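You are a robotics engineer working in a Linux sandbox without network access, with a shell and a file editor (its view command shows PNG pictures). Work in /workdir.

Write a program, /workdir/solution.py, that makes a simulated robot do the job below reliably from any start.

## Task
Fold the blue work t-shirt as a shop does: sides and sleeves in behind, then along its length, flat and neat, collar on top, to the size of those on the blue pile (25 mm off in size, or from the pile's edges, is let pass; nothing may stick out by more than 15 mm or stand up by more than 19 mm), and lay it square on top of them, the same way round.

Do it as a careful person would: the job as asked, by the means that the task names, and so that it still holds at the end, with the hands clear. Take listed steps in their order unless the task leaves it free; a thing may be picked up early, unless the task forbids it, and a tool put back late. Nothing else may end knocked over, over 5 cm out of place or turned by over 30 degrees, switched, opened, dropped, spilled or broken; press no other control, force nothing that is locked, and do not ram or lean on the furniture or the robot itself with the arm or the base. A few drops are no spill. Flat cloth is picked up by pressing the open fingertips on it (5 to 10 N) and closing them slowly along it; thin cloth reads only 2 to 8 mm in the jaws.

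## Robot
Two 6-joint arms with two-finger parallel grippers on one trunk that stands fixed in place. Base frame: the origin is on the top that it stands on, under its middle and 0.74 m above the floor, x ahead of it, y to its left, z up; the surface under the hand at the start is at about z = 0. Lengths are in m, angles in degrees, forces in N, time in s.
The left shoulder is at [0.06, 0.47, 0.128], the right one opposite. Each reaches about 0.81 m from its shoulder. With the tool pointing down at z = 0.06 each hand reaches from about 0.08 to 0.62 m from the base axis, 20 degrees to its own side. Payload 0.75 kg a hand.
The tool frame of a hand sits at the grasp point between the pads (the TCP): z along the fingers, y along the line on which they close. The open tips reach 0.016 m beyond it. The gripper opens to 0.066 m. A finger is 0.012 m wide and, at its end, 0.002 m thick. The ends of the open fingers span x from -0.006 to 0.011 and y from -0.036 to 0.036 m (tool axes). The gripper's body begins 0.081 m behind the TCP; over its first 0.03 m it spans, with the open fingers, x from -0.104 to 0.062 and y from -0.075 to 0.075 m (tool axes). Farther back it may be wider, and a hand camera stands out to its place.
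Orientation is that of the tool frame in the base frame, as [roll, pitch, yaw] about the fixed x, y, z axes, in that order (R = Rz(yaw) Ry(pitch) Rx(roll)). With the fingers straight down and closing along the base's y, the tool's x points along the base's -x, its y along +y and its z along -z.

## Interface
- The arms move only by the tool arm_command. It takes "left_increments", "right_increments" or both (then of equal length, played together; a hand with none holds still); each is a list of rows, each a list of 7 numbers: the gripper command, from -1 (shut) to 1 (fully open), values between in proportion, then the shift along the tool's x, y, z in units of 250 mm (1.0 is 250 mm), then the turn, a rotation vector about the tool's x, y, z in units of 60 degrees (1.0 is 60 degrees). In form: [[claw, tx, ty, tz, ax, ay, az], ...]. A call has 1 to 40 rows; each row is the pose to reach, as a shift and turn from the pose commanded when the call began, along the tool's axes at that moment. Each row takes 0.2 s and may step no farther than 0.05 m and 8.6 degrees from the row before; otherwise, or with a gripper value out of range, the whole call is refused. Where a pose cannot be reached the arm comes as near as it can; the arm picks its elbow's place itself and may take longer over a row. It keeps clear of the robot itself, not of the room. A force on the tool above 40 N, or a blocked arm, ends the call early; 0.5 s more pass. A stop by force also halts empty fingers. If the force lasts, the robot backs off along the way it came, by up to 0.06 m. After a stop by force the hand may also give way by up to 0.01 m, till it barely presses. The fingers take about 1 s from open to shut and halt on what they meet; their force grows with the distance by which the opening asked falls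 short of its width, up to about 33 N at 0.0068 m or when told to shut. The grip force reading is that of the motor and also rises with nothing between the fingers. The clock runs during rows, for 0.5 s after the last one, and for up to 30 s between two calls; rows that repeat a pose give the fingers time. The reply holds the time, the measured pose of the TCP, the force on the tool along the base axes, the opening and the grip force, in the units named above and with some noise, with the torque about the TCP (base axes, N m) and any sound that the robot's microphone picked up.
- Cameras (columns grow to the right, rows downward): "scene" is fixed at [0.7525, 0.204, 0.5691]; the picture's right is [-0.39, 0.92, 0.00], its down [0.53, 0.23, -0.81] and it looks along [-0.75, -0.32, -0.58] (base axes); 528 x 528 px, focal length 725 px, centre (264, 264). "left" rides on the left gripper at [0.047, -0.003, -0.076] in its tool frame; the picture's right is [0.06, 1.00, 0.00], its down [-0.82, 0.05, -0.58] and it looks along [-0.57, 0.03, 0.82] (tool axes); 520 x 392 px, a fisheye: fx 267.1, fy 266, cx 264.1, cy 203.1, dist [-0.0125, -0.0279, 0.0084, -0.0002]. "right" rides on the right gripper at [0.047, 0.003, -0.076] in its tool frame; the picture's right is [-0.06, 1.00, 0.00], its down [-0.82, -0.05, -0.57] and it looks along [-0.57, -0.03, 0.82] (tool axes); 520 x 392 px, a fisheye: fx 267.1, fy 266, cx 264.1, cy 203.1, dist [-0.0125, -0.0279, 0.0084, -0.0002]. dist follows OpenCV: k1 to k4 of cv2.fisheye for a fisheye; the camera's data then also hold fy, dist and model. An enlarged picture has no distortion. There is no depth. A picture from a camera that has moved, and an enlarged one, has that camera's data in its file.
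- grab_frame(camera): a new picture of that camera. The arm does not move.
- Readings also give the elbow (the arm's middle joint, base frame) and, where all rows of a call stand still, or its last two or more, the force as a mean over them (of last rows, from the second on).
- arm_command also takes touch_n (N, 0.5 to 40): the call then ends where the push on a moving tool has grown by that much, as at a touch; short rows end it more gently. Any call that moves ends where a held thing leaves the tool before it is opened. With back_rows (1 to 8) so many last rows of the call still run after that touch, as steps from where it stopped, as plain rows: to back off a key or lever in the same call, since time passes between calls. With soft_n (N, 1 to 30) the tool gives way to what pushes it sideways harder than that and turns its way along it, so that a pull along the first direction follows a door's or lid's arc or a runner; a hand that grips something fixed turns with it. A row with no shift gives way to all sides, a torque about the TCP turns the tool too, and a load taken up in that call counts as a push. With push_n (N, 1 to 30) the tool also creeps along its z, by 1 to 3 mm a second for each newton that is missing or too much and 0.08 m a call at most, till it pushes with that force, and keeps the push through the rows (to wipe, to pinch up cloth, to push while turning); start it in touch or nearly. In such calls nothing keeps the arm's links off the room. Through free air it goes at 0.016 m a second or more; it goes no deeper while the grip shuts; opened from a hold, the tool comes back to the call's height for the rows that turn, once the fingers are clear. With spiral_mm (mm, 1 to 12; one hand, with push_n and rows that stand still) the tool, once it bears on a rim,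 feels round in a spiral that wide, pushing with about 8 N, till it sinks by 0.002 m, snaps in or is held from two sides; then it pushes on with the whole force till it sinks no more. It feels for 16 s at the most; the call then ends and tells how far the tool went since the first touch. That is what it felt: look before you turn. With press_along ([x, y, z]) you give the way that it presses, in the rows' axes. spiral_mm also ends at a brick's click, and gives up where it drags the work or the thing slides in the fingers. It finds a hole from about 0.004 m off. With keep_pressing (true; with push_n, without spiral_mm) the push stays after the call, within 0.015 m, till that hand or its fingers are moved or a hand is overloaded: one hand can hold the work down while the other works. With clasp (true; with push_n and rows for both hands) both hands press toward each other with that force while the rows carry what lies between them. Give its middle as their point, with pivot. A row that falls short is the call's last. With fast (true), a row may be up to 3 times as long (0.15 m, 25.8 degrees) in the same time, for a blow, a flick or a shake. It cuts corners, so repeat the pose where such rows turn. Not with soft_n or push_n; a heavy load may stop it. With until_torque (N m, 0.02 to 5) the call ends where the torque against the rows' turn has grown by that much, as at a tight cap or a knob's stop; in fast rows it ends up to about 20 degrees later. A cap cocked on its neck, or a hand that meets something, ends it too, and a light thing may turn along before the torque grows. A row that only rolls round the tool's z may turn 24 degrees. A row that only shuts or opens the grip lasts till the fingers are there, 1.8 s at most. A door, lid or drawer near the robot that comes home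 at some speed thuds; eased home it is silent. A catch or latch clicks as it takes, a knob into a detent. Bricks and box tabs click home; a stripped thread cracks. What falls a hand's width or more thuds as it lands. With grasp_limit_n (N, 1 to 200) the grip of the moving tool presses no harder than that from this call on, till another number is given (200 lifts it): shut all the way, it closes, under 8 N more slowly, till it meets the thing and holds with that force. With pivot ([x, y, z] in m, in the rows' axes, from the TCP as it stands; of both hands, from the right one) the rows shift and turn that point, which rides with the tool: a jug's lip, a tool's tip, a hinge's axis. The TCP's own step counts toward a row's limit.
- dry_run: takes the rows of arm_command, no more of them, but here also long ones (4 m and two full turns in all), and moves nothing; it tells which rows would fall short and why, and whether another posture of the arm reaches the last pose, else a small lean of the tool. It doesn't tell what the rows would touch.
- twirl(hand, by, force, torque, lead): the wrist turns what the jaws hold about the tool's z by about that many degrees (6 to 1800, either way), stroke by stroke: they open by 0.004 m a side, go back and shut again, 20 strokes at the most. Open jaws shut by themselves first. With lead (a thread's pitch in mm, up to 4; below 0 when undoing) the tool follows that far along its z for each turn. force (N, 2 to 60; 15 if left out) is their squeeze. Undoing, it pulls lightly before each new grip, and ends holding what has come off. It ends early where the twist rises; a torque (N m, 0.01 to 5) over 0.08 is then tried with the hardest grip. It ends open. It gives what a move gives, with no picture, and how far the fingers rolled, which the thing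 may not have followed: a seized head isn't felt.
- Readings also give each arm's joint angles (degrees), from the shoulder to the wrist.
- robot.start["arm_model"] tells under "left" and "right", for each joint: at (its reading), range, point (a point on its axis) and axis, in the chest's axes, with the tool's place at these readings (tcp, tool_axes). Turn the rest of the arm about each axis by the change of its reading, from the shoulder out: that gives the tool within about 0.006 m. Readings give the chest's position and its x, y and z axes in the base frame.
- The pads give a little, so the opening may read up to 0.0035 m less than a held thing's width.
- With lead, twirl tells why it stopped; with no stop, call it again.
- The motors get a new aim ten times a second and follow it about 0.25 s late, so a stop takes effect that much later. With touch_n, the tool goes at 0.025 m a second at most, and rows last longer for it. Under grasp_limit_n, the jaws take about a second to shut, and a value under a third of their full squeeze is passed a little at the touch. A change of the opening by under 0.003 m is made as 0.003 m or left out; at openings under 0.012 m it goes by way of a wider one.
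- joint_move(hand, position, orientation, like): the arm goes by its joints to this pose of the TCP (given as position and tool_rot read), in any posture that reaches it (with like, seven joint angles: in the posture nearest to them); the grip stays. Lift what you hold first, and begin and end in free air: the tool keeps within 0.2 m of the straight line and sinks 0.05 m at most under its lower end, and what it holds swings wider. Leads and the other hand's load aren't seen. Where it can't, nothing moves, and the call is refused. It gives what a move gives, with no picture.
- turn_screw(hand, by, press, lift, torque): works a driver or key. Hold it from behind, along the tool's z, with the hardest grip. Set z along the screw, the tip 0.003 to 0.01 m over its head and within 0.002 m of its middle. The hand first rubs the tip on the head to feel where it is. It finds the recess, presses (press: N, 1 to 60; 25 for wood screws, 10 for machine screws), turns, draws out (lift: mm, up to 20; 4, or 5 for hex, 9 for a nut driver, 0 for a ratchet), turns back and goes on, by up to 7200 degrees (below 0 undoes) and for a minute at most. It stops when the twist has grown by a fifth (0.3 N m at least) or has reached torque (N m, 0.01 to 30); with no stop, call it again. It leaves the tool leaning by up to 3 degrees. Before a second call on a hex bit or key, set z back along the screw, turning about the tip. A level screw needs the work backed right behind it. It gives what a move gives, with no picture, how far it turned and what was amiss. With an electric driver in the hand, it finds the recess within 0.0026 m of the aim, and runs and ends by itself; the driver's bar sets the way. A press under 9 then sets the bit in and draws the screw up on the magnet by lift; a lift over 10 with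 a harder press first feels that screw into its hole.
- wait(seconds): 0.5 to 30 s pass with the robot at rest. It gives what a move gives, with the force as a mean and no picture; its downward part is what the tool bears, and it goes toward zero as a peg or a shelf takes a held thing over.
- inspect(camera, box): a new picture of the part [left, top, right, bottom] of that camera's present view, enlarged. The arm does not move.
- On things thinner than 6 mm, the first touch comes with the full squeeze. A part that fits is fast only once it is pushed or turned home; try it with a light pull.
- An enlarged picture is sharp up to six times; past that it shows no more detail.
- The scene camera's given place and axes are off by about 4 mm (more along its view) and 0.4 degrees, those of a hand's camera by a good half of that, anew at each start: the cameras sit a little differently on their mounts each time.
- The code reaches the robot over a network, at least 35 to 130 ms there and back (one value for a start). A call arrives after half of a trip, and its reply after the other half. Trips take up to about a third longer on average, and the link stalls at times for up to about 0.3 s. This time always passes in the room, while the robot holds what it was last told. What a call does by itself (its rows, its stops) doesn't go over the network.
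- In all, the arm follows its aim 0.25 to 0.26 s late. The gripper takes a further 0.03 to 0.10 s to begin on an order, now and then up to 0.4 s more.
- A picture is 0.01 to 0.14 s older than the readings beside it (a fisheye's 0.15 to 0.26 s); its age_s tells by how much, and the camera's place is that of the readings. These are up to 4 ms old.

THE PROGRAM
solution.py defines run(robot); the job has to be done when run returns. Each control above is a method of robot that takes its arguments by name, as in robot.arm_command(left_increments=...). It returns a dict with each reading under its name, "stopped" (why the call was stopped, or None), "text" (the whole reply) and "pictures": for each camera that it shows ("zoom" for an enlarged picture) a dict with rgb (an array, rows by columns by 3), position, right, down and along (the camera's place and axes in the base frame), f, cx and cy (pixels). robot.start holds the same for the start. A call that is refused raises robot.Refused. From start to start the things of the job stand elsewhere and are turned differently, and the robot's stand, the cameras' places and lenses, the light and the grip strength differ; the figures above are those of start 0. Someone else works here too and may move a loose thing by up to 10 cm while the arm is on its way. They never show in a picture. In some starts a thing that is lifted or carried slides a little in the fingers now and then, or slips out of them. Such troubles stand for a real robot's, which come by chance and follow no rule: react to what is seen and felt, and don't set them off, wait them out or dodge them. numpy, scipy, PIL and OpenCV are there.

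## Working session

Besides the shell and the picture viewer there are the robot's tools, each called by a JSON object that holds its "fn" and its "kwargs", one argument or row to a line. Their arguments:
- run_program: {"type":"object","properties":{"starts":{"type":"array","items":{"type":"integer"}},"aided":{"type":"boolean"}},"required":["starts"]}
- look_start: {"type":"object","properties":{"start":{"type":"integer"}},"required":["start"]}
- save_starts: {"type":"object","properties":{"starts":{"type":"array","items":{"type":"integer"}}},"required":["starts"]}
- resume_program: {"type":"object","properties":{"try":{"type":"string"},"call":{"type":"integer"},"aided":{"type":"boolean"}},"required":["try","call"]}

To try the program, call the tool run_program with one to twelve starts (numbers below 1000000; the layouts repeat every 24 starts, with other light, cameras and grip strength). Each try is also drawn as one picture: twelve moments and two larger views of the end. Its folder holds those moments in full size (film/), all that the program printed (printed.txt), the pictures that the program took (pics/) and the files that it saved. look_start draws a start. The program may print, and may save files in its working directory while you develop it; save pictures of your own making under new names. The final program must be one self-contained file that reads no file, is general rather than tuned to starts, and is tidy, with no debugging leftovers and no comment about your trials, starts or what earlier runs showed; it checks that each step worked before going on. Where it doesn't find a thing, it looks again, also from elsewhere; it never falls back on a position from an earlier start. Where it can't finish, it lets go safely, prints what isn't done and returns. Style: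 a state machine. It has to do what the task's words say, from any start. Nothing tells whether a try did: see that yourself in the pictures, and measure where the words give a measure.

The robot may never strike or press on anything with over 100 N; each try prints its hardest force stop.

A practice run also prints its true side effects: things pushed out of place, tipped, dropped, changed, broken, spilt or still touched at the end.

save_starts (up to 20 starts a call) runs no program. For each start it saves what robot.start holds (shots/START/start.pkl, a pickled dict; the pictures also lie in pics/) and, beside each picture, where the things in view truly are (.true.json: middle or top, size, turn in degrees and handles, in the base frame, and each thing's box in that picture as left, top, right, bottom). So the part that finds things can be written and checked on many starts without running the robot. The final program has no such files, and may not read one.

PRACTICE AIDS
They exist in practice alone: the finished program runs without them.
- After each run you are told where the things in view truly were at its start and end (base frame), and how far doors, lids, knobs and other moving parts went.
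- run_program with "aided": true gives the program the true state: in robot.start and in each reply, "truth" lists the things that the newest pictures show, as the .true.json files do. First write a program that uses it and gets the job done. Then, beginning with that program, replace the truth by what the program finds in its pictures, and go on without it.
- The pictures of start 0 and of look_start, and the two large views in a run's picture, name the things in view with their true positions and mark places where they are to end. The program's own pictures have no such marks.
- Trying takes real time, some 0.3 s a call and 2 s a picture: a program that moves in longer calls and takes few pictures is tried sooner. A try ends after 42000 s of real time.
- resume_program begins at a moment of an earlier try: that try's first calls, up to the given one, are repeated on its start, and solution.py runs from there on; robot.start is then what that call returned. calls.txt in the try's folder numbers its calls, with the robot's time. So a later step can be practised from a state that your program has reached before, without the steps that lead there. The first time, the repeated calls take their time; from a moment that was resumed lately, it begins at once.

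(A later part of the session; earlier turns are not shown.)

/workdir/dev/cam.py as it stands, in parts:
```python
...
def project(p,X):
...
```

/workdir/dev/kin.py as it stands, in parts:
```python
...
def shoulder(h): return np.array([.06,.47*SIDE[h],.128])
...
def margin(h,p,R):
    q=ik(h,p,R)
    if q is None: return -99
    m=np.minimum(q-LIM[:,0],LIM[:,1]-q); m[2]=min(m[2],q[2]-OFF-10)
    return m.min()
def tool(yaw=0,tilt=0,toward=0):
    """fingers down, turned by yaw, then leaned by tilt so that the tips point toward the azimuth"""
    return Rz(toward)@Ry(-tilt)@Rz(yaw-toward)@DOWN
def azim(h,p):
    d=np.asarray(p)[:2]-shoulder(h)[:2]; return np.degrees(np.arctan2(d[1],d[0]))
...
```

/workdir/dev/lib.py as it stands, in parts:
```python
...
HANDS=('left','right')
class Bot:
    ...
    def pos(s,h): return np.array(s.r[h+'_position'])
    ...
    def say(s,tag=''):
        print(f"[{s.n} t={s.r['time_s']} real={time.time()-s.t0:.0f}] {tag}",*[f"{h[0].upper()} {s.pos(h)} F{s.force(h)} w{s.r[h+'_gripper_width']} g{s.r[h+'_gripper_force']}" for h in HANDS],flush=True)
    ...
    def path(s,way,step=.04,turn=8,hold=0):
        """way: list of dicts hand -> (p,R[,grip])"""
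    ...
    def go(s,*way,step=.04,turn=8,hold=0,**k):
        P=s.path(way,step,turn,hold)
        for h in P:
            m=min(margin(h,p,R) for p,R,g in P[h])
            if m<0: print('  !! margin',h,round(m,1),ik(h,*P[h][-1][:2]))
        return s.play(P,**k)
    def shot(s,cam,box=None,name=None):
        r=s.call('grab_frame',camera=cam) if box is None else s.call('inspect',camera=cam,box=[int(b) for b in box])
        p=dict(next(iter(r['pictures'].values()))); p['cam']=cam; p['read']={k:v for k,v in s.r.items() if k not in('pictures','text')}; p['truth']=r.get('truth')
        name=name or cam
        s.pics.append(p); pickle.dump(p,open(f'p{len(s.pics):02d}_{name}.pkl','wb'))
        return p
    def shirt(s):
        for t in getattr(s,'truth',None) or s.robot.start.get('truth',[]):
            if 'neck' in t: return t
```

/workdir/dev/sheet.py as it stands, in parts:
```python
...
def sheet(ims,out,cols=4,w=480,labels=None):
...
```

```bash
cd /workdir; cut -c1-170 $(ls -d runs/* | tail -1)/printed.txt | head -52
```

```text
[0 t=0.0 real=0] start L [0.395 0.47  0.202] F[ 0.8 -1.1 -0.6] w0.0661 g0.1 R [ 0.33  -0.373  0.313] F[-0.5 -0.2  1.1] w0.0661 g0.0
right [0.25, -0.68] start [ 0.252 -0.681  0.039] [ 1.  -0.6  4.2]
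   cmd 0.0349 [ 0.251 -0.682  0.034] [ 0.9 -1.4  4.1] [-179.4    1.2 -179.7]
   cmd 0.0309 [ 0.25  -0.682  0.03 ] [ 0.4 -0.5  3.3] [-179.4    1.2 -179.7]
   cmd 0.0269 [ 0.251 -0.682  0.028] [ 0.4 -1.   3.6] [-179.3    1.2 -179.7]
   cmd 0.0229 [ 0.251 -0.682  0.024] [ 1.2 -1.3  3.8] [-179.3    1.2 -179.7]
   cmd 0.0189 [ 0.251 -0.682  0.02 ] [ 1.5 -0.7  4.2] [-179.3    1.2 -179.7]
   cmd 0.0149 [ 0.25  -0.681  0.017] [-0.2  0.7  6.8] [-179.3    1.2 -179.7]
   cmd 0.0109 [ 0.25  -0.682  0.016] [-3.5  5.1 21. ] [-179.2    1.3  179.8]
   cmd 0.0069 [ 0.25  -0.682  0.016] [-5.8  8.5 34.4] [-178.9    1.5  179.3]
right [0.45, -0.68] start [ 0.453 -0.683  0.039] [ 1.5 -0.9  3.5]
   cmd 0.0352 [ 0.454 -0.683  0.035] [ 1.5 -0.3  4.3] [-179.5    0.5 -179.9]
   cmd 0.0312 [ 0.455 -0.684  0.029] [1.  0.  3.4] [-179.5    0.5 -179.9]
   cmd 0.0272 [ 0.455 -0.684  0.026] [ 1.2 -0.1  3. ] [-179.5    0.5 -179.9]
   cmd 0.0232 [ 0.456 -0.685  0.022] [ 1.2 -0.4  3.8] [-179.5    0.5 -179.8]
   cmd 0.0192 [ 0.455 -0.684  0.017] [ 2.  -0.2  3.5] [-179.5    0.5 -179.8]
   cmd 0.0152 [ 0.455 -0.684  0.015] [ 0.8 -0.3  8.3] [-179.5    0.5 -179.5]
   cmd 0.0112 [ 0.455 -0.684  0.015] [-3.6  1.8 16. ] [-179.5    0.7 -179. ]
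   cmd 0.0072 [ 0.455 -0.684  0.015] [-6.2  3.8 23.7] [-179.5    0.7 -179. ]
right [0.56, -0.75] start [ 0.563 -0.75   0.036] [ 6.2 -2.9  2. ]
   cmd 0.0324 [ 0.563 -0.75   0.035] [-10.7   5.8   0.5] [-179.8    0.5 -179.8]
   cmd 0.0284 [ 0.564 -0.75   0.032] [ 4.3 -2.   3.1] [-179.6    0.8 -179.8]
   cmd 0.0244 [ 0.564 -0.751  0.029] [-4.7  2.8  1.6] [-179.6    0.8 -179.8]
   cmd 0.0204 [ 0.564 -0.751  0.023] [ 4.4 -1.1  3.2] [-179.6    0.8 -179.8]
   cmd 0.0164 [ 0.564 -0.752  0.021] [-3.   2.   2.4] [-179.6    0.8 -179.8]
   cmd 0.0124 [ 0.564 -0.752  0.017] [ 2.5 -1.9  2.7] [-179.5    1.  -179.8]
   cmd 0.0084 [ 0.565 -0.752  0.015] [ 8.7 -4.5 11.5] [-179.6    1.2 -179.4]
   cmd 0.0044 [ 0.565 -0.752  0.015] [ 5.9 -3.1 13.5] [-179.6    1.2 -179.1]
   cmd 0.0004 [ 0.565 -0.752  0.015] [ 3.7 -3.  17.4] [-179.6    1.4 -178.6]
right [0.56, -0.75] start [ 0.562 -0.75   0.051] [ 2.6 -1.   2.9]
   cmd 0.0473 [ 0.562 -0.75   0.048] [ 1.1 -0.2  3. ] [179.9  26.8 150.8]
   cmd 0.0433 [ 0.562 -0.75   0.043] [0.9 0.9 3.4] [179.9  26.8 150.8]
   cmd 0.0393 [ 0.563 -0.751  0.041] [ 1.4 -1.4  3.2] [179.8  26.9 150.7]
   cmd 0.0353 [ 0.562 -0.75   0.036] [ 1.8 -0.3  3.3] [179.8  26.9 150.8]
   cmd 0.0313 [ 0.563 -0.751  0.032] [ 0.6 -0.6  4.1] [179.8  26.9 150.7]
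   cmd 0.0273 [ 0.562 -0.75   0.028] [-0.4 -0.3  2.4] [179.8  26.8 150.7]
   cmd 0.0233 [ 0.562 -0.75   0.024] [ 0.8 -1.8  4.3] [179.9  26.9 150.7]
   cmd 0.0193 [ 0.562 -0.75   0.024] [-5.6  2.7  9.7] [180.   26.9 151. ]
   cmd 0.0153 [ 0.562 -0.751  0.024] [-4.7  2.1 15.3] [-179.7   27.1  151.5]
[48 t=44.5 real=35] close 1 took 1.50 L [0.395 0.471 0.202] F[ 1.8 -0.3  1.6] w0.0661 g0.1 R [ 0.557 -0.748  0.054] F[ 1.3 -0.2 -2.5] w0.0 g16.9
[49 t=46.1 real=36] open 1 took 1.60 L [0.395 0.471 0.202] F[1.8 0.3 1.1] w0.0661 g0.0 R [ 0.557 -0.748  0.054] F[ 0.7  0.2 -3.4] w0.0661 g0.0
[50 t=48.1 real=37] close 3 took 2.00 L [0.395 0.471 0.202] F[ 1.  -0.6  1.9] w0.0661 g0.0 R [ 0.557 -0.748  0.054] F[ 1.2  0.3 -2.7] w0.0 g18.6
[51 t=50.1 real=39] open 3 took 2.00 L [0.395 0.471 0.202] F[1.4 0.3 1.8] w0.0661 g0.1 R [ 0.557 -0.748  0.054] F[ 5.2 -1.6 -3.3] w0.0654 g0.0
[52 t=53.1 real=41] close 6 took 3.00 L [0.395 0.471 0.202] F[1.  0.  1.2] w0.0661 g0.1 R [ 0.558 -0.749  0.057] F[-3.8  3.6 -1.5] w0.0 g19.1
[53 t=56.1 real=43] open 6 took 3.00 L [0.395 0.471 0.202] F[1.  0.2 1.7] w0.0661 g0.0 R [ 0.558 -0.75   0.058] F[ 2.3 -0.1 -2.2] w0.0661 g0.0
[54 t=60.0 real=46] close 10 took 3.90 L [0.395 0.471 0.202] F[ 1.4 -0.5  2.1] w0.0661 g0.0 R [ 0.559 -0.75   0.058] F[-6.   2.8 -0.6] w0.0 g17.3
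[55 t=64.6 real=49] open 10 took 4.60 L [0.395 0.471 0.202] F[1.8 0.3 2.1] w0.0661 g0.2 R [ 0.558 -0.75   0.058] F[-0.2 -0.3 -1.7] w0.0661 g0.0
[56 t=66.2 real=50] close still took 1.60 L [0.395 0.471 0.202] F[ 0.9 -0.9  1.4] w0.0661 g0.0 R [ 0.558 -0.749  0.058] F[ 3.6 -1.2 -0.6] w0.0 g17.0
[58 t=68.6 real=52] beside pile L [0.433 0.531 0.028] F[ 2.6 -0.2  3.5] w0.0 g18.3 R [ 0.558 -0.749  0.058] F[ 3.  -1.6 -1.5] w0.0 g17.7
[59 t=69.8 real=53] push L [0.437 0.504 0.021] F[-6.4  0.7  0.6] w0.0 g18.2 R [ 0.558 -0.749  0.058] F[ 3.2 -1.9 -1.6] w0.0 g17.6
[([0.317, -0.177, 0.021], None), ([0.368, 0.313, 0.029], 71.0), ([0.354, 0.304, 0.009], 69.0), ([0.545, -1.025, 0.052], 90.0), ([0.545, -1.16, 0.019], 96.0)]
[61 t=71.0 real=55] push L [0.445 0.48  0.021] F[-9.  -0.1  0.3] w0.0 g18.5 R [ 0.558 -0.749  0.058] F[ 3.  -2.  -2.7] w0.0 g17.8
```

```bash
cd /workdir
cat >> dev/lib.py <<'E'
def START(): return int(os.getcwd().split('start')[-1].split('_')[0])
def lean(h,p,yaw=None,extra=4,least=0):
    """least tilt away from the shoulder that reaches p"""
    az=azim(h,p)
    for t in range(least,100,2):
        R=tool(az if yaw is None else yaw,t,az)
        if margin(h,p,R)>extra: return R
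    print('  !! unreachable',h,p); return R
def tipz(R,w=.066):
    c=np.array([[x,y,.016] for x in(-.006,.011) for y in(-w/2-.003,w/2+.003)])@R.T
    return -c[:,2].min()
def pinch(b,T,press=8,z0=0.0,high=.06,top=.035):
    """T: hand -> (xy,R)"""
    b.go({h:([*p,z0+high+tipz(R)],R) for h,(p,R) in T.items()},{h:([*p,z0+top+tipz(R)],R) for h,(p,R) in T.items()},step=.049)
    w={}
    for h,(p,R) in T.items():
        r=np.linalg.norm(np.array(p)-shoulder(h)[:2]); k=min(3.4,.35/r/r)
        w[h]=([*p,z0+tipz(R)-press/k/1000],R)
    b.go(w,step=.02); b.say('pressed')
    b.go({h:(None,None,-1) for h in T}); b.say('shut')
def sim2(b,ref,pt):
    """point given for the reference shirt pose -> this start"""
    t=b.robot.start['truth'][0]['own_corners']
    a0,a2=complex(*ref[0]),complex(*ref[1]); b0,b2=complex(*t[0][:2]),complex(*t[2][:2])
    z=b0+(complex(*pt)-a0)*(b2-b0)/(a2-a0); return np.array([z.real,z.imag])
REF11=((.507,.038),(.277,-.361))
def tell(b):
    t=b.shirt(); print('   truth',t['own_corners'],'N',t['neck'],'open',t['lies_open'],'top',t['top_z'],flush=True)
E
cat > solution.py <<'E'
import sys; sys.path.insert(0,'/workdir/dev')
from lib import *
def W(l,r): return {'left':(l,lean('left',l)),'right':(r,lean('right',r))}
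def run(robot):
    b=Bot(robot); v=START()//24
    def see(n): b.shot('scene',name=n); b.say(n); tell(b)
    if v<2:
        pl=[.445,-.105]; pr=[.44,-.405]
        b.go({'left':([.42,.0,.2],lean('left',[.42,0,.2])),'right':([*pr,.15],tool(-10))},step=.049)
        pinch(b,{'left':(pl,lean('left',[*pl,.1])),'right':(pr,tool(-10))}); see('pinched')
        b.go(W([.42,0,.15],[.43,-.43,.15]),W([.40,.1,.35],[.42,-.47,.35]),W([.40,.12,.56],[.42,-.5,.56]),step=.049); see('up')
        b.go(W([.40,.14,.56],[.42,-.52,.56]),step=.02); see('taut')
        if v==0:
            b.go(W([.58,.14,.45],[.58,-.52,.45]),step=.049); see('out')
            b.go(W([.45,.10,.25],[.45,-.56,.25]),W([.24,.08,.1],[.24,-.58,.1]),step=.049); see('laid')
        else:
            b.go(W([.25,.14,.55],[.25,-.52,.55]),step=.049); see('in')
            b.go(W([.35,.10,.3],[.35,-.56,.3]),W([.55,.08,.1],[.55,-.58,.1]),step=.049); see('laid')
    else:
        pl=[.49,.02]; pr=[.445,-.105]
        Rl=lean('left',[*pl,.1]); Rr=lean('right',[*pr,.1],least=15)
        b.go({'left':([.45,.1,.2],lean('left',[.45,.1,.2])),'right':([.42,-.15,.17],Rr)},step=.049)
        pinch(b,{'left':(pl,Rl),'right':(pr,Rr)}); see('pinched')
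        b.go(W([.45,.1,.15],[.43,-.2,.15]),W([.40,.12,.35],[.42,-.3,.35]),W([.40,.12,.58],[.42,-.36,.58]),step=.049); see('up')
        b.go(W([.58,.12,.45],[.58,-.37,.45]),step=.049); see('out')
        b.go(W([.45,.10,.25],[.45,-.39,.25]),W([.2,.1,.1],[.2,-.39,.1]),step=.049); see('laid')
E
```

```text
(no output)
```

{"fn": "run_program", "kwargs": {
  "starts": [11,35,59],
  "aided": true
}}

```text
start 11: the program ran to its end; ended at 21 s after 13 calls; force stops 0; side effects: crew shirt is still touched; picture: runs/009_start11/film.png
truly, at the start (base frame, m): blue work t-shirt middle [0.317, -0.177, 0.021], its own corners (two of the hem, then the upper outer ends) [[0.507, 0.038, 0.012], [0.463, -0.121, 0.002], [0.277, -0.361, 0.008], [0.323, -0.103, 0.035]], the middle of its top edge [0.311, -0.378, 0.002], 23% lying open; folded blue work t-shirt middle [0.368, 0.313, 0.029], turned 71.0 degrees; folded blue work t-shirt middle [0.354, 0.304, 0.009], turned 69.0 degrees
truly, at the end (base frame, m): blue work t-shirt middle [0.464, -0.07, 0.03], its own corners (two of the hem, then the upper outer ends) [[0.52, 0.165, 0.002], [0.479, 0.128, 0.211], [0.373, -0.084, 0.014], [0.421, -0.286, 0.001]], the middle of its top edge [0.406, -0.222, 0.042], 29% lying open; folded blue work t-shirt middle [0.368, 0.313, 0.029], turned 71.0 degrees; folded blue work t-shirt middle [0.354, 0.304, 0.009], turned 69.0 degrees
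[3 t=5.7 real=18] pressed L [ 0.449 -0.109  0.021] F[ 1.2 -2.   9.7] w0.0657 g0.0 R [ 0.444 -0.405  0.018] F[ 0.7  0.6 15.3] w0.0657 g0.1
[4 t=11.2 real=114] shut L [ 0.436 -0.118  0.022] F[ 2.  -6.7  9.8] w0.0042 g23.9 R [ 0.443 -0.399  0.017] F[-2.7  1.5 11.5] w0.0072 g4.9
[5 t=11.2 real=117] pinched L [ 0.436 -0.118  0.022] F[ 2.  -6.7  9.8] w0.0042 g23.9 R [ 0.443 -0.399  0.017] F[-2.7  1.5 11.5] w0.0072 g4.9
   truth [[0.508, 0.035, 0.013], [0.452, -0.129, 0.016], [0.279, -0.366, 0.017], [0.328, -0.104, 0.036]] N [0.313, -0.38, 0.002] open 0.22 top 0.08
[7 t=15.1 real=177] up L [0.407 0.104 0.538] F[-1.9 -2.3 -6.1] w0.0042 g24.3 R [ 0.426 -0.492  0.548] F[-4.2  3.8 -9.7] w0.0068 g4.7
   truth [[0.393, 0.097, 0.09], [0.421, 0.092, 0.541], [0.379, -0.406, 0.4], [0.399, -0.44, 0.033]] N [0.412, -0.524, 0.406] open 0.11 top 0.555
[9 t=16.5 real=195] taut L [0.394 0.127 0.558] F[ 10.7 -19.6  15.7] w0.0042 g24.0 R [ 0.42  -0.507  0.565] F[3.  8.8 6.8] w0.0076 g5.9
   truth [[0.385, 0.101, 0.12], [0.408, 0.114, 0.56], [0.383, -0.389, 0.418], [0.409, -0.432, 0.039]] N [0.427, -0.536, 0.408] open 0.11 top 0.567
[11 t=18.4 real=217] out L [0.563 0.127 0.465] F[-13.4  -2.2 -14.1] w0.0042 g24.1 R [ 0.578 -0.515  0.448] F[-11.3  10.7  -9.4] w0.008 g6.7
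   truth [[0.608, 0.112, 0.032], [0.581, 0.119, 0.468], [0.515, -0.387, 0.318], [0.474, -0.414, 0.001]] N [0.58, -0.536, 0.292] open 0.14 top 0.475
  stopped: stopped in row 8 (right hand): the held thing left the tool; the commanded pose is now the measured one
[13 t=21.2 real=257] laid L [0.467 0.135 0.225] F[-1.4  1.7 -1.5] w0.0042 g23.8 R [ 0.427 -0.599  0.231] F[ 1.3 -0.6  0.2] w0.0 g19.6
   truth [[0.52, 0.165, 0.002], [0.479, 0.128, 0.211], [0.373, -0.084, 0.014], [0.421, -0.286, 0.001]] N [0.406, -0.222, 0.042] open 0.29 top 0.233

start 35: the program ran to its end; ended at 20 s after 13 calls; force stops 0; side effects: crew shirt is still touched; picture: runs/009_start35/film.png
truly, at the start (base frame, m): blue work t-shirt middle [0.317, -0.177, 0.021], its own corners (two of the hem, then the upper outer ends) [[0.507, 0.038, 0.012], [0.463, -0.121, 0.002], [0.277, -0.361, 0.008], [0.323, -0.103, 0.035]], the middle of its top edge [0.311, -0.378, 0.002], 23% lying open; folded blue work t-shirt middle [0.368, 0.313, 0.029], turned 71.0 degrees; folded blue work t-shirt middle [0.354, 0.304, 0.009], turned 69.0 degrees
truly, at the end (base frame, m): blue work t-shirt middle [0.279, 0.106, 0.075], its own corners (two of the hem, then the upper outer ends) [[0.26, 0.198, 0.026], [0.334, 0.126, 0.395], [0.162, 0.128, 0.001], [0.235, -0.139, 0.003]], the middle of its top edge [0.325, 0.051, 0.046], 16% lying open; folded blue work t-shirt middle [0.368, 0.313, 0.029], turned 71.0 degrees; folded blue work t-shirt middle [0.354, 0.304, 0.009], turned 69.0 degrees
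[3 t=5.7 real=14] pressed L [ 0.447 -0.109  0.022] F[ 1.4 -3.6  9.9] w0.0661 g0.0 R [ 0.443 -0.404  0.018] F[-0.6  0.  16.5] w0.0658 g0.1
[4 t=11.3 real=107] shut L [ 0.437 -0.117  0.022] F[-2.1 -0.8 10.1] w0.0046 g21.7 R [ 0.443 -0.399  0.017] F[-0.3  2.6 11.4] w0.0064 g5.8
[5 t=11.3 real=108] pinched L [ 0.437 -0.117  0.022] F[-2.1 -0.8 10.1] w0.0046 g21.7 R [ 0.443 -0.399  0.017] F[-0.3  2.6 11.4] w0.0064 g5.8
   truth [[0.508, 0.035, 0.013], [0.455, -0.129, 0.014], [0.28, -0.365, 0.013], [0.329, -0.105, 0.033]] N [0.314, -0.38, 0.002] open 0.22 top 0.079
[7 t=15.6 real=175] up L [0.413 0.1   0.539] F[  5.7 -11.1   5.9] w0.0046 g22.1 R [ 0.431 -0.494  0.55 ] F[ 5.6  2.8 10.9] w0.0067 g5.5
   truth [[0.392, 0.089, 0.091], [0.429, 0.087, 0.542], [0.385, -0.407, 0.401], [0.408, -0.461, 0.032]] N [0.432, -0.531, 0.409] open 0.11 top 0.56
[9 t=16.8 real=190] taut L [0.392 0.128 0.558] F[ 10.5 -18.9  16.4] w0.0046 g22.2 R [ 0.418 -0.506  0.562] F[ -4.6  10.5 -11.8] w0.007 g7.1
   truth [[0.378, 0.099, 0.117], [0.409, 0.115, 0.561], [0.374, -0.399, 0.428], [0.404, -0.437, 0.041]] N [0.432, -0.531, 0.413] open 0.11 top 0.57
[11 t=18.2 real=211] in L [0.252 0.134 0.546] F[  6.1 -21.6   9.7] w0.0046 g21.6 R [ 0.249 -0.516  0.553] F[ 0.7 12.2  7.1] w0.0081 g8.8
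   truth [[0.213, 0.097, 0.116], [0.262, 0.117, 0.544], [0.187, -0.394, 0.438], [0.189, -0.427, 0.038]] N [0.242, -0.537, 0.402] open 0.15 top 0.56
  stopped: stopped in row 5 (right hand): the held thing left the tool; the commanded pose is now the measured one
[13 t=20.3 real=247] laid L [0.323 0.139 0.407] F[-2.2  2.8 -4.4] w0.0043 g21.5 R [ 0.304 -0.566  0.39 ] F[-3.1  1.  -6. ] w0.0 g17.5
   truth [[0.26, 0.198, 0.026], [0.334, 0.126, 0.395], [0.162, 0.128, 0.001], [0.235, -0.139, 0.003]] N [0.325, 0.051, 0.046] open 0.15 top 0.411

start 59: the program ran to its end; ended at 20 s after 11 calls; force stops 0; side effects: crew shirt is still touched; picture: runs/009_start59/film.png
truly, at the start (base frame, m): blue work t-shirt middle [0.317, -0.177, 0.021], its own corners (two of the hem, then the upper outer ends) [[0.507, 0.038, 0.012], [0.463, -0.121, 0.002], [0.277, -0.361, 0.008], [0.323, -0.103, 0.035]], the middle of its top edge [0.311, -0.378, 0.002], 23% lying open; folded blue work t-shirt middle [0.368, 0.313, 0.029], turned 71.0 degrees; folded blue work t-shirt middle [0.354, 0.304, 0.009], turned 69.0 degrees
truly, at the end (base frame, m): blue work t-shirt middle [0.38, -0.156, 0.023], its own corners (two of the hem, then the upper outer ends) [[0.216, 0.099, 0.091], [0.208, -0.391, 0.086], [0.371, -0.263, 0.006], [0.414, 0.098, 0.001]], the middle of its top edge [0.32, -0.209, 0.002], 46% lying open; folded blue work t-shirt middle [0.354, 0.304, 0.009], turned 69.0 degrees; folded blue work t-shirt middle [0.368, 0.313, 0.029], turned 71.0 degrees
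[3 t=4.9 real=16] pressed L [0.496 0.019 0.02 ] F[ 5.8 -4.1 15. ] w0.066 g0.1 R [ 0.449 -0.099  0.025] F[ 2.3  1.6 16.8] w0.066 g0.1
[4 t=10.4 real=102] shut L [0.485 0.009 0.02 ] F[ 3.6 -6.9 12.1] w0.0065 g3.8 R [ 0.442 -0.091  0.024] F[-4.3  0.3 14.5] w0.0044 g31.9
[5 t=10.4 real=104] pinched L [0.485 0.009 0.02 ] F[ 3.6 -6.9 12.1] w0.0065 g3.8 R [ 0.442 -0.091  0.024] F[-4.3  0.3 14.5] w0.0044 g31.9
   truth [[0.486, 0.014, 0.014], [0.448, -0.097, 0.004], [0.277, -0.361, 0.008], [0.328, -0.108, 0.033]] N [0.311, -0.378, 0.002] open 0.22 top 0.08
[7 t=14.5 real=168] up L [0.409 0.104 0.556] F[  6.2 -10.6   7.4] w0.0031 g31.7 R [ 0.433 -0.345  0.565] F[4.1 6.2 3.2] w0.0041 g32.1
   truth [[0.413, 0.102, 0.549], [0.45, -0.343, 0.542], [0.393, -0.205, 0.035], [0.381, 0.138, 0.01]] N [0.321, -0.212, 0.002] open 0.17 top 0.575
[9 t=16.3 real=192] out L [0.564 0.104 0.462] F[-13.5   2.8 -12.3] w0.0031 g32.0 R [ 0.575 -0.353  0.459] F[-1.8  7.1  0.4] w0.0041 g32.1
   truth [[0.57, 0.105, 0.455], [0.584, -0.353, 0.434], [0.379, -0.264, 0.012], [0.41, 0.097, 0.001]] N [0.324, -0.21, 0.002] open 0.35 top 0.465
[11 t=19.7 real=242] laid L [0.216 0.093 0.096] F[  4.2 -25.1   0.5] w0.0031 g32.0 R [ 0.207 -0.382  0.103] F[ 4.5 17.   1.2] w0.0044 g32.2
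   truth [[0.216, 0.099, 0.091], [0.208, -0.391, 0.086], [0.371, -0.263, 0.006], [0.414, 0.098, 0.001]] N [0.32, -0.209, 0.002] open 0.46 top 0.112
```

```bash
cd /workdir; cat > dev/msheet.py <<'E'
import sys,glob,pickle,os; sys.path.insert(0,'/workdir/dev')
from sheet import *
a=sys.argv[1:]; runs=sorted(glob.glob('/workdir/runs/*'))[-int(a[0]):] if len(a[0])<3 else [glob.glob(f'/workdir/runs/{k}*')[0] for k in a[0].split(',')]
fs=[f for r in runs for f in sorted(glob.glob(r+'/p*.pkl')) if len(a)<4 or any(k in os.path.basename(f) for k in a[3].split(','))]
sheet([pickle.load(open(f,'rb'))['rgb'] for f in fs],'/workdir/viz/s.png',int(a[1]),int(a[2]),[f.split('/')[-2].split('start')[1]+' '+os.path.basename(f)[:-4] for f in fs])
E
python3 dev/msheet.py 3 5 380
```

```text
(no output)
```

View /workdir/viz/s.png

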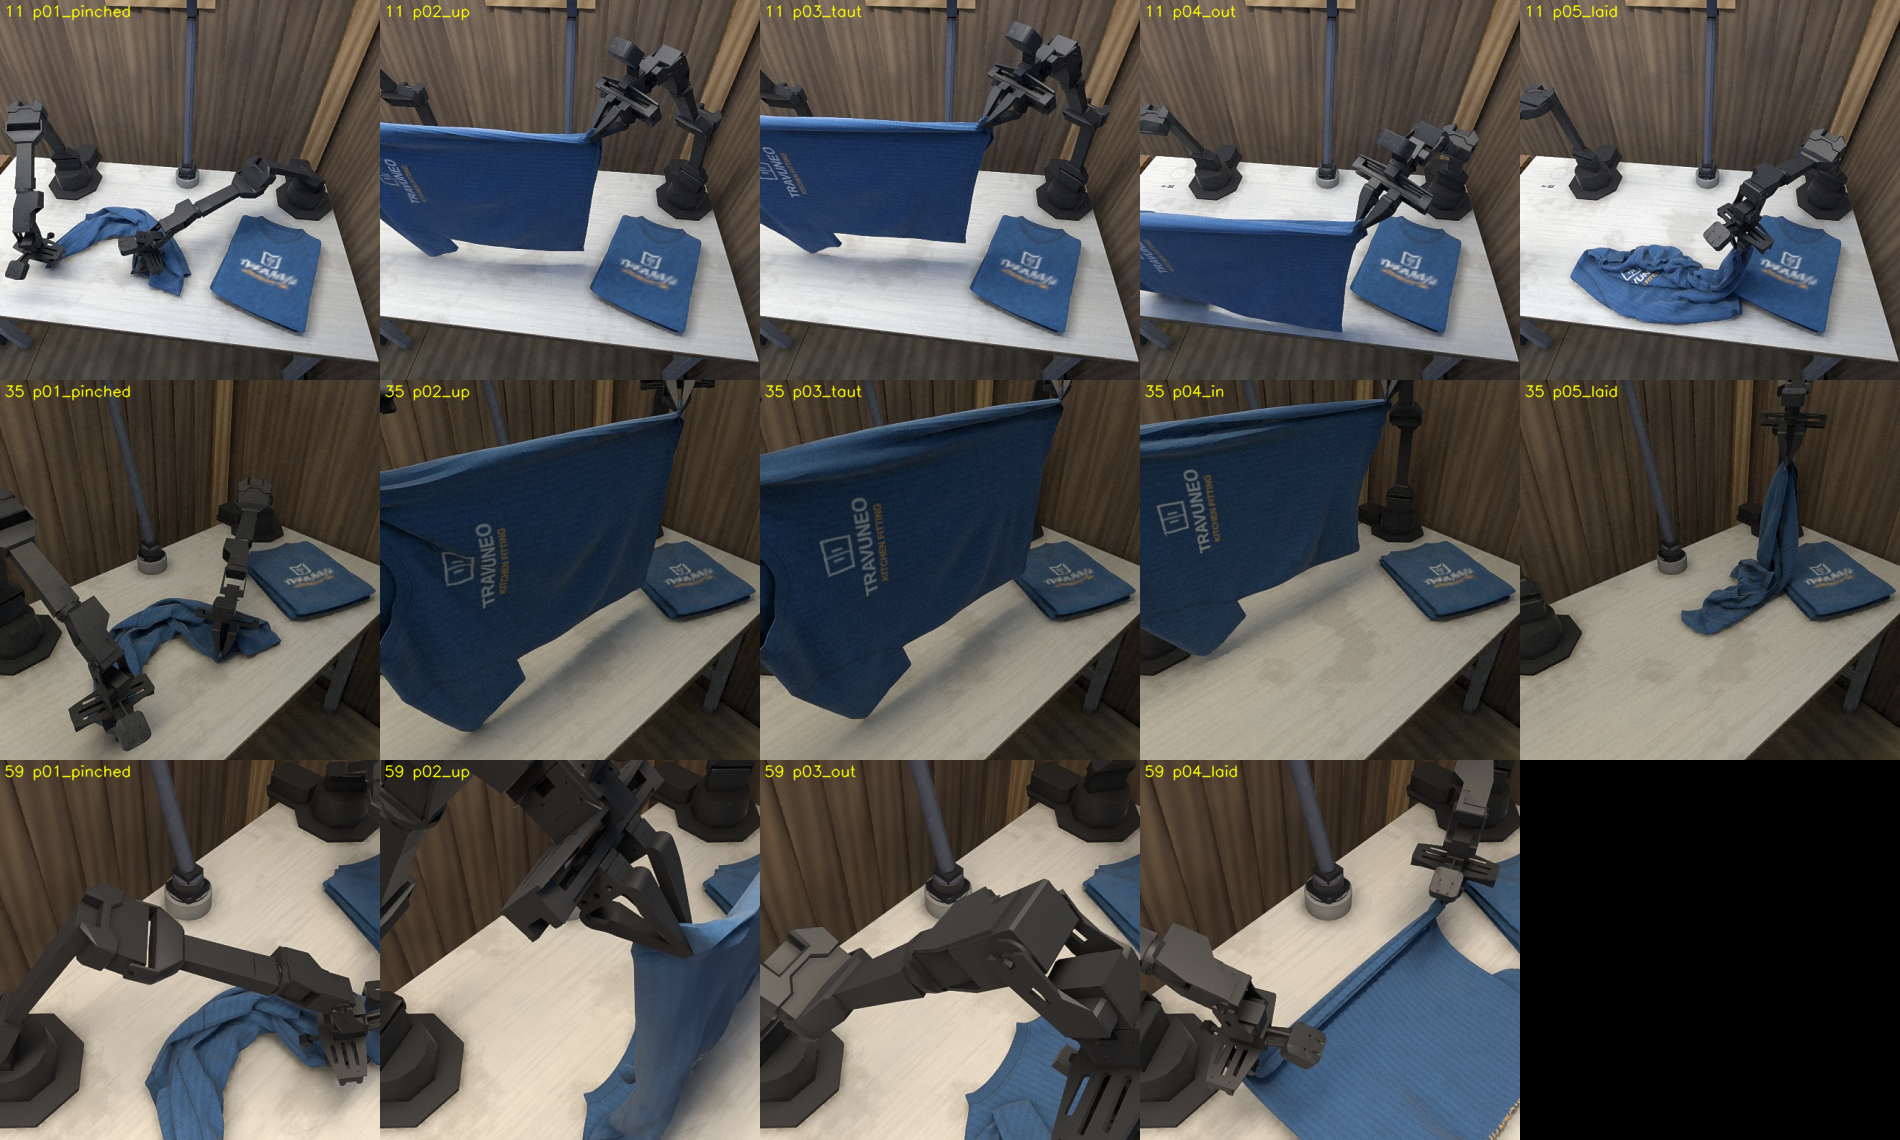

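{"fn": "save_starts", "kwargs": {
  "starts": [28,52,76,100,124,148,172,196,220,244,26,50,74,98,122,146,170,194,218,242]
}}

```text
shots/28: start.pkl, pics/000_scene.true.json, pics/000_right.true.json, pics/000_left.true.json
shots/52: start.pkl, pics/000_scene.true.json, pics/000_right.true.json, pics/000_left.true.json
shots/76: start.pkl, pics/000_scene.true.json, pics/000_right.true.json, pics/000_left.true.json
shots/100: start.pkl, pics/000_scene.true.json, pics/000_right.true.json, pics/000_left.true.json
shots/124: start.pkl, pics/000_scene.true.json, pics/000_right.true.json, pics/000_left.true.json
shots/148: start.pkl, pics/000_scene.true.json, pics/000_right.true.json, pics/000_left.true.json
shots/172: start.pkl, pics/000_scene.true.json, pics/000_right.true.json, pics/000_left.true.json
shots/196: start.pkl, pics/000_scene.true.json, pics/000_right.true.json, pics/000_left.true.json
shots/220: start.pkl, pics/000_scene.true.json, pics/000_right.true.json, pics/000_left.true.json
shots/244: start.pkl, pics/000_scene.true.json, pics/000_right.true.json, pics/000_left.true.json
shots/26: start.pkl, pics/000_scene.true.json, pics/000_right.true.json, pics/000_left.true.json
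shots/50: start.pkl, pics/000_scene.true.json, pics/000_right.true.json, pics/000_left.true.json
shots/74: start.pkl, pics/000_scene.true.json, pics/000_right.true.json, pics/000_left.true.json
shots/98: start.pkl, pics/000_scene.true.json, pics/000_right.true.json, pics/000_left.true.json
shots/122: start.pkl, pics/000_scene.true.json, pics/000_right.true.json, pics/000_left.true.json
shots/146: start.pkl, pics/000_scene.true.json, pics/000_right.true.json, pics/000_left.true.json
shots/170: start.pkl, pics/000_scene.true.json, pics/000_right.true.json, pics/000_left.true.json
shots/194: start.pkl, pics/000_scene.true.json, pics/000_right.true.json, pics/000_left.true.json
shots/218: start.pkl, pics/000_scene.true.json, pics/000_right.true.json, pics/000_left.true.json
shots/242: start.pkl, pics/000_scene.true.json, pics/000_right.true.json, pics/000_left.true.json
```

{"fn": "save_starts", "kwargs": {
  "starts": [83,107,131,155,179,203,227,251,275,299,27,51,75,99,123,147,171,195,219,243]
}}

```text
shots/83: start.pkl, pics/000_scene.true.json, pics/000_right.true.json, pics/000_left.true.json
shots/107: start.pkl, pics/000_scene.true.json, pics/000_right.true.json, pics/000_left.true.json
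shots/131: start.pkl, pics/000_scene.true.json, pics/000_right.true.json, pics/000_left.true.json
shots/155: start.pkl, pics/000_scene.true.json, pics/000_right.true.json, pics/000_left.true.json
shots/179: start.pkl, pics/000_scene.true.json, pics/000_right.true.json, pics/000_left.true.json
shots/203: start.pkl, pics/000_scene.true.json, pics/000_right.true.json, pics/000_left.true.json
shots/227: start.pkl, pics/000_scene.true.json, pics/000_right.true.json, pics/000_left.true.json
shots/251: start.pkl, pics/000_scene.true.json, pics/000_right.true.json, pics/000_left.true.json
shots/275: start.pkl, pics/000_scene.true.json, pics/000_right.true.json, pics/000_left.true.json
shots/299: start.pkl, pics/000_scene.true.json, pics/000_right.true.json, pics/000_left.true.json
shots/27: start.pkl, pics/000_scene.true.json, pics/000_right.true.json, pics/000_left.true.json
shots/51: start.pkl, pics/000_scene.true.json, pics/000_right.true.json, pics/000_left.true.json
shots/75: start.pkl, pics/000_scene.true.json, pics/000_right.true.json, pics/000_left.true.json
shots/99: start.pkl, pics/000_scene.true.json, pics/000_right.true.json, pics/000_left.true.json
shots/123: start.pkl, pics/000_scene.true.json, pics/000_right.true.json, pics/000_left.true.json
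shots/147: start.pkl, pics/000_scene.true.json, pics/000_right.true.json, pics/000_left.true.json
shots/171: start.pkl, pics/000_scene.true.json, pics/000_right.true.json, pics/000_left.true.json
shots/195: start.pkl, pics/000_scene.true.json, pics/000_right.true.json, pics/000_left.true.json
shots/219: start.pkl, pics/000_scene.true.json, pics/000_right.true.json, pics/000_left.true.json
shots/243: start.pkl, pics/000_scene.true.json, pics/000_right.true.json, pics/000_left.true.json
```

```bash
cd /workdir; cat > dev/views.py <<'E'
import sys,glob,pickle; sys.path.insert(0,'/workdir/dev')
from cam import *
X,Y=np.meshgrid(np.arange(.1,.62,.02),np.arange(-.7,.35,.02)); P=np.stack([X,Y,0*X],-1)
out=[]
for d in glob.glob('/workdir/shots/*'):
    s=int(d.split('/')[-1]); r=pickle.load(open(d+'/start.pkl','rb')); p=r['pictures']['scene']
    uv=project(p,P); c=((uv>0)&(uv<528)).all(-1).mean()
    uv=project(p,P+[0,0,.3]); c2=((uv>0)&(uv<528)).all(-1).mean()
    out.append((round(c,2),round(c2,2),s,s%24,p['position'].round(2).tolist(),p['f'],r['left_position']))
for o in sorted(out,reverse=True)[:22]: print(*o)
E
python3 dev/views.py
```

```text
1.0 0.89 218 2 [0.9, -0.26, 0.86] 377.8 [0.3953, 0.4708, 0.2033]
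0.98 0.89 171 3 [0.78, 0.22, 0.97] 410.2 [0.3964, 0.4706, 0.2686]
0.97 0.88 74 2 [0.85, 0.34, 0.83] 427.2 [0.3963, 0.471, 0.2556]
0.96 0.83 146 2 [0.81, 0.14, 0.94] 397.9 [0.3958, 0.4711, 0.2472]
0.94 0.81 50 2 [0.9, -0.2, 0.83] 386.9 [0.3965, 0.4709, 0.2748]
0.93 0.78 179 11 [0.8, -0.07, 0.92] 385.7 [0.3966, 0.4704, 0.2771]
0.92 0.8 299 11 [0.93, 0.18, 0.81] 393.0 [0.3968, 0.4702, 0.2977]
0.92 0.79 11 11 [0.87, 0.11, 0.85] 396.5 [0.3949, 0.4704, 0.2024]
0.91 0.83 3 3 [1.27, -0.42, 0.87] 562.4 [0.3965, 0.4708, 0.2758]
0.91 0.82 227 11 [1.03, -0.18, 0.67] 376.5 [0.3963, 0.4703, 0.266]
0.91 0.81 147 3 [1.05, -0.01, 0.67] 377.7 [0.3967, 0.4707, 0.2782]
0.91 0.77 219 3 [0.86, -0.05, 0.87] 396.3 [0.3952, 0.4708, 0.203]
0.9 0.79 170 2 [0.88, 0.36, 0.76] 438.0 [0.3967, 0.4707, 0.2876]
0.89 0.79 123 3 [1.03, -0.16, 0.68] 386.8 [0.3965, 0.4711, 0.2776]
0.89 0.77 155 11 [0.92, -0.12, 0.8] 389.3 [0.3962, 0.4704, 0.2639]
0.88 0.79 203 11 [0.87, -0.31, 0.77] 411.9 [0.3952, 0.4702, 0.2021]
0.87 0.72 107 11 [0.71, 0.38, 0.88] 550.0 [0.3952, 0.4704, 0.2022]
0.85 0.84 251 11 [1.1, -0.61, 0.96] 635.3 [0.3965, 0.4705, 0.2779]
0.85 0.71 131 11 [0.74, -0.11, 0.91] 411.0 [0.3966, 0.4703, 0.298]
0.84 0.79 99 3 [1.7, -0.05, 0.97] 725.3 [0.3952, 0.4707, 0.2031]
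0.83 0.74 243 3 [0.92, -0.25, 0.7] 414.4 [0.3952, 0.4708, 0.203]
0.83 0.73 51 3 [0.93, -0.18, 0.72] 410.7 [0.3949, 0.4708, 0.203]
```

```bash
cd /workdir
python3 - <<'E'
import re
s=open('/workdir/dev/lib.py').read()
a=s.index('def pinch('); b=s.index('def sim2(')
s=s[:a]+'''def claw(w): return min(1,w/.033-1)
def pinch(b,T,press=7,z0=0.0,high=.06,top=.02,w=.066):
    """T: hand -> (xy,R)"""
    b.go({h:([*p,z0+high+tipz(R,w)],R,claw(w)) for h,(p,R) in T.items()},{h:([*p,z0+top+tipz(R,w)],R) for h,(p,R) in T.items()},step=.049)
    g={}
    for h,(p,R) in T.items():
        r=np.linalg.norm(np.array(p)-shoulder(h)[:2]); k=min(3.4,.35/r/r)
        g[h]=([*p,z0+.002+tipz(R,w)-press/k/1000],R)
    b.go(g,step=.02); b.say('pressed')
    b.go({h:(None,None,-1) for h in T}); b.say('shut')
def W(l,r,yl=None,yr=None): return {'left':(l,lean('left',l,yl)),'right':(r,lean('right',r,yr))}
def turn_of(b):
    t=b.robot.start['truth'][0]['own_corners']
    return np.degrees(np.angle((complex(*t[2][:2])-complex(*t[0][:2]))/(complex(*REF11[1])-complex(*REF11[0]))))
'''+s[b:]
open('/workdir/dev/lib.py','w').write(s)
E
cat > solution.py <<'E'
import sys; sys.path.insert(0,'/workdir/dev')
from lib import *
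V={218:(0,0),74:(1,0),146:(0,1),50:(1,1),171:(0,0),147:(1,0),179:(0,1),299:(1,1),11:(0,2),227:(1,2),219:(0,2),155:(1,2)}
def run(robot):
    b=Bot(robot); hand,lay=V[START()]
    def see(n): b.shot('scene',name=n); b.say(n); tell(b)
    S=sim2(b,REF11,(.445,-.407)); H=sim2(b,REF11,(.447,-.105)); a=turn_of(b)
    b.go({'left':([.25,.2,.2],lean('left',[.25,.2,.2])),'right':([*S,.15],tool(a-10))},step=.049)
    pinch(b,{'right':(S,tool(a-10))},w=.055)
    if hand:
        p=np.array([.27,-.1,.27]); Rr=tool(65,75,65); Rl=tool(-75,75,-75)
        b.go({'right':([S[0]-.03,S[1]+.03,.15],tool(a,15,20)),'left':(p+[-.02,.16,-.02],Rl,1)},{'right':(p,Rr),'left':(p+[-.02,.08,-.025],Rl,1)},step=.049); see('offer'); b.shot('left')
        p=b.pos('right')
        b.go({'left':(p+[0,-.012,-.027],Rl,1)}); b.shot('left')
        b.go({'left':(None,None,-1)}); b.say('taken')
        b.go({'right':(None,None,.3)},{'right':(p-Rr[:,2]*.08+[0,0,.03],Rr,.3)}); see('handed')
        q=[.17,.0,.2]
        b.go({'left':(q,lean('left',q,least=40)),'right':([H[0]-.03,H[1]-.05,.16],lean('right',[*H,.1]))},step=.049)
    else:
        q=[.17,-.05]
        b.go({'right':([S[0]-.03,S[1]+.03,.15],tool(a))},{'right':([.2,-.2,.18],tool(90))},{'right':([*q,.03],tool(120))},step=.049)
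        b.go({'right':(None,None,.3)},{'right':([.22,-.15,.14],tool(90))}); see('put')
        R=tool(-60); b.go({'left':([*q,.12],R),'right':([H[0]-.03,H[1]-.05,.16],lean('right',[*H,.1]))},step=.049); b.shot('left')
        pinch(b,{'left':(q,R)},w=.055)
        q=[.17,.02,.1]; b.go({'left':(q,R)})
    pinch(b,{'right':(H,lean('right',[*H,.1]))},w=.055); see('both')
    D=.585 if hand else .605
    yl=-.03
    b.go(W([.2,.0,.25],[.43,H[1]-.08,.2]),W([.24,yl,.45],[.35,-.5,.45]),W([.24,yl,.55],[.24,yl-D,.58]),step=.049); see('up')
    if lay==0:
        b.go(W([.15,yl,.52],[.22,yl-D,.56]),W([.2,yl,.42],[.25,yl-D,.46]),W([.56,yl,.07],[.61,yl-D,.08]),step=.04)
    elif lay==1:
        b.go(W([.17,yl,.47],[.23,yl-D,.50]),W([.42,yl,.2],[.48,yl-D,.22]),W([.56,yl,.06],[.61,yl-D,.06]),step=.04)
    else:
        b.go(W([.2,yl,.45],[.24,yl-D,.48]),W([.52,yl,.05],[.57,yl-D,.05]),step=.04)
    b.go({h:(None,None,.2) for h in HANDS},W([.5,.05,.2],[.55,-.68,.2]),W([.25,.3,.3],[.1,-.75,.25]),step=.049); see('laid')
    b.shot('scene',[0,130,400,528],name='zoom')
E
```

```text
(no output)
```

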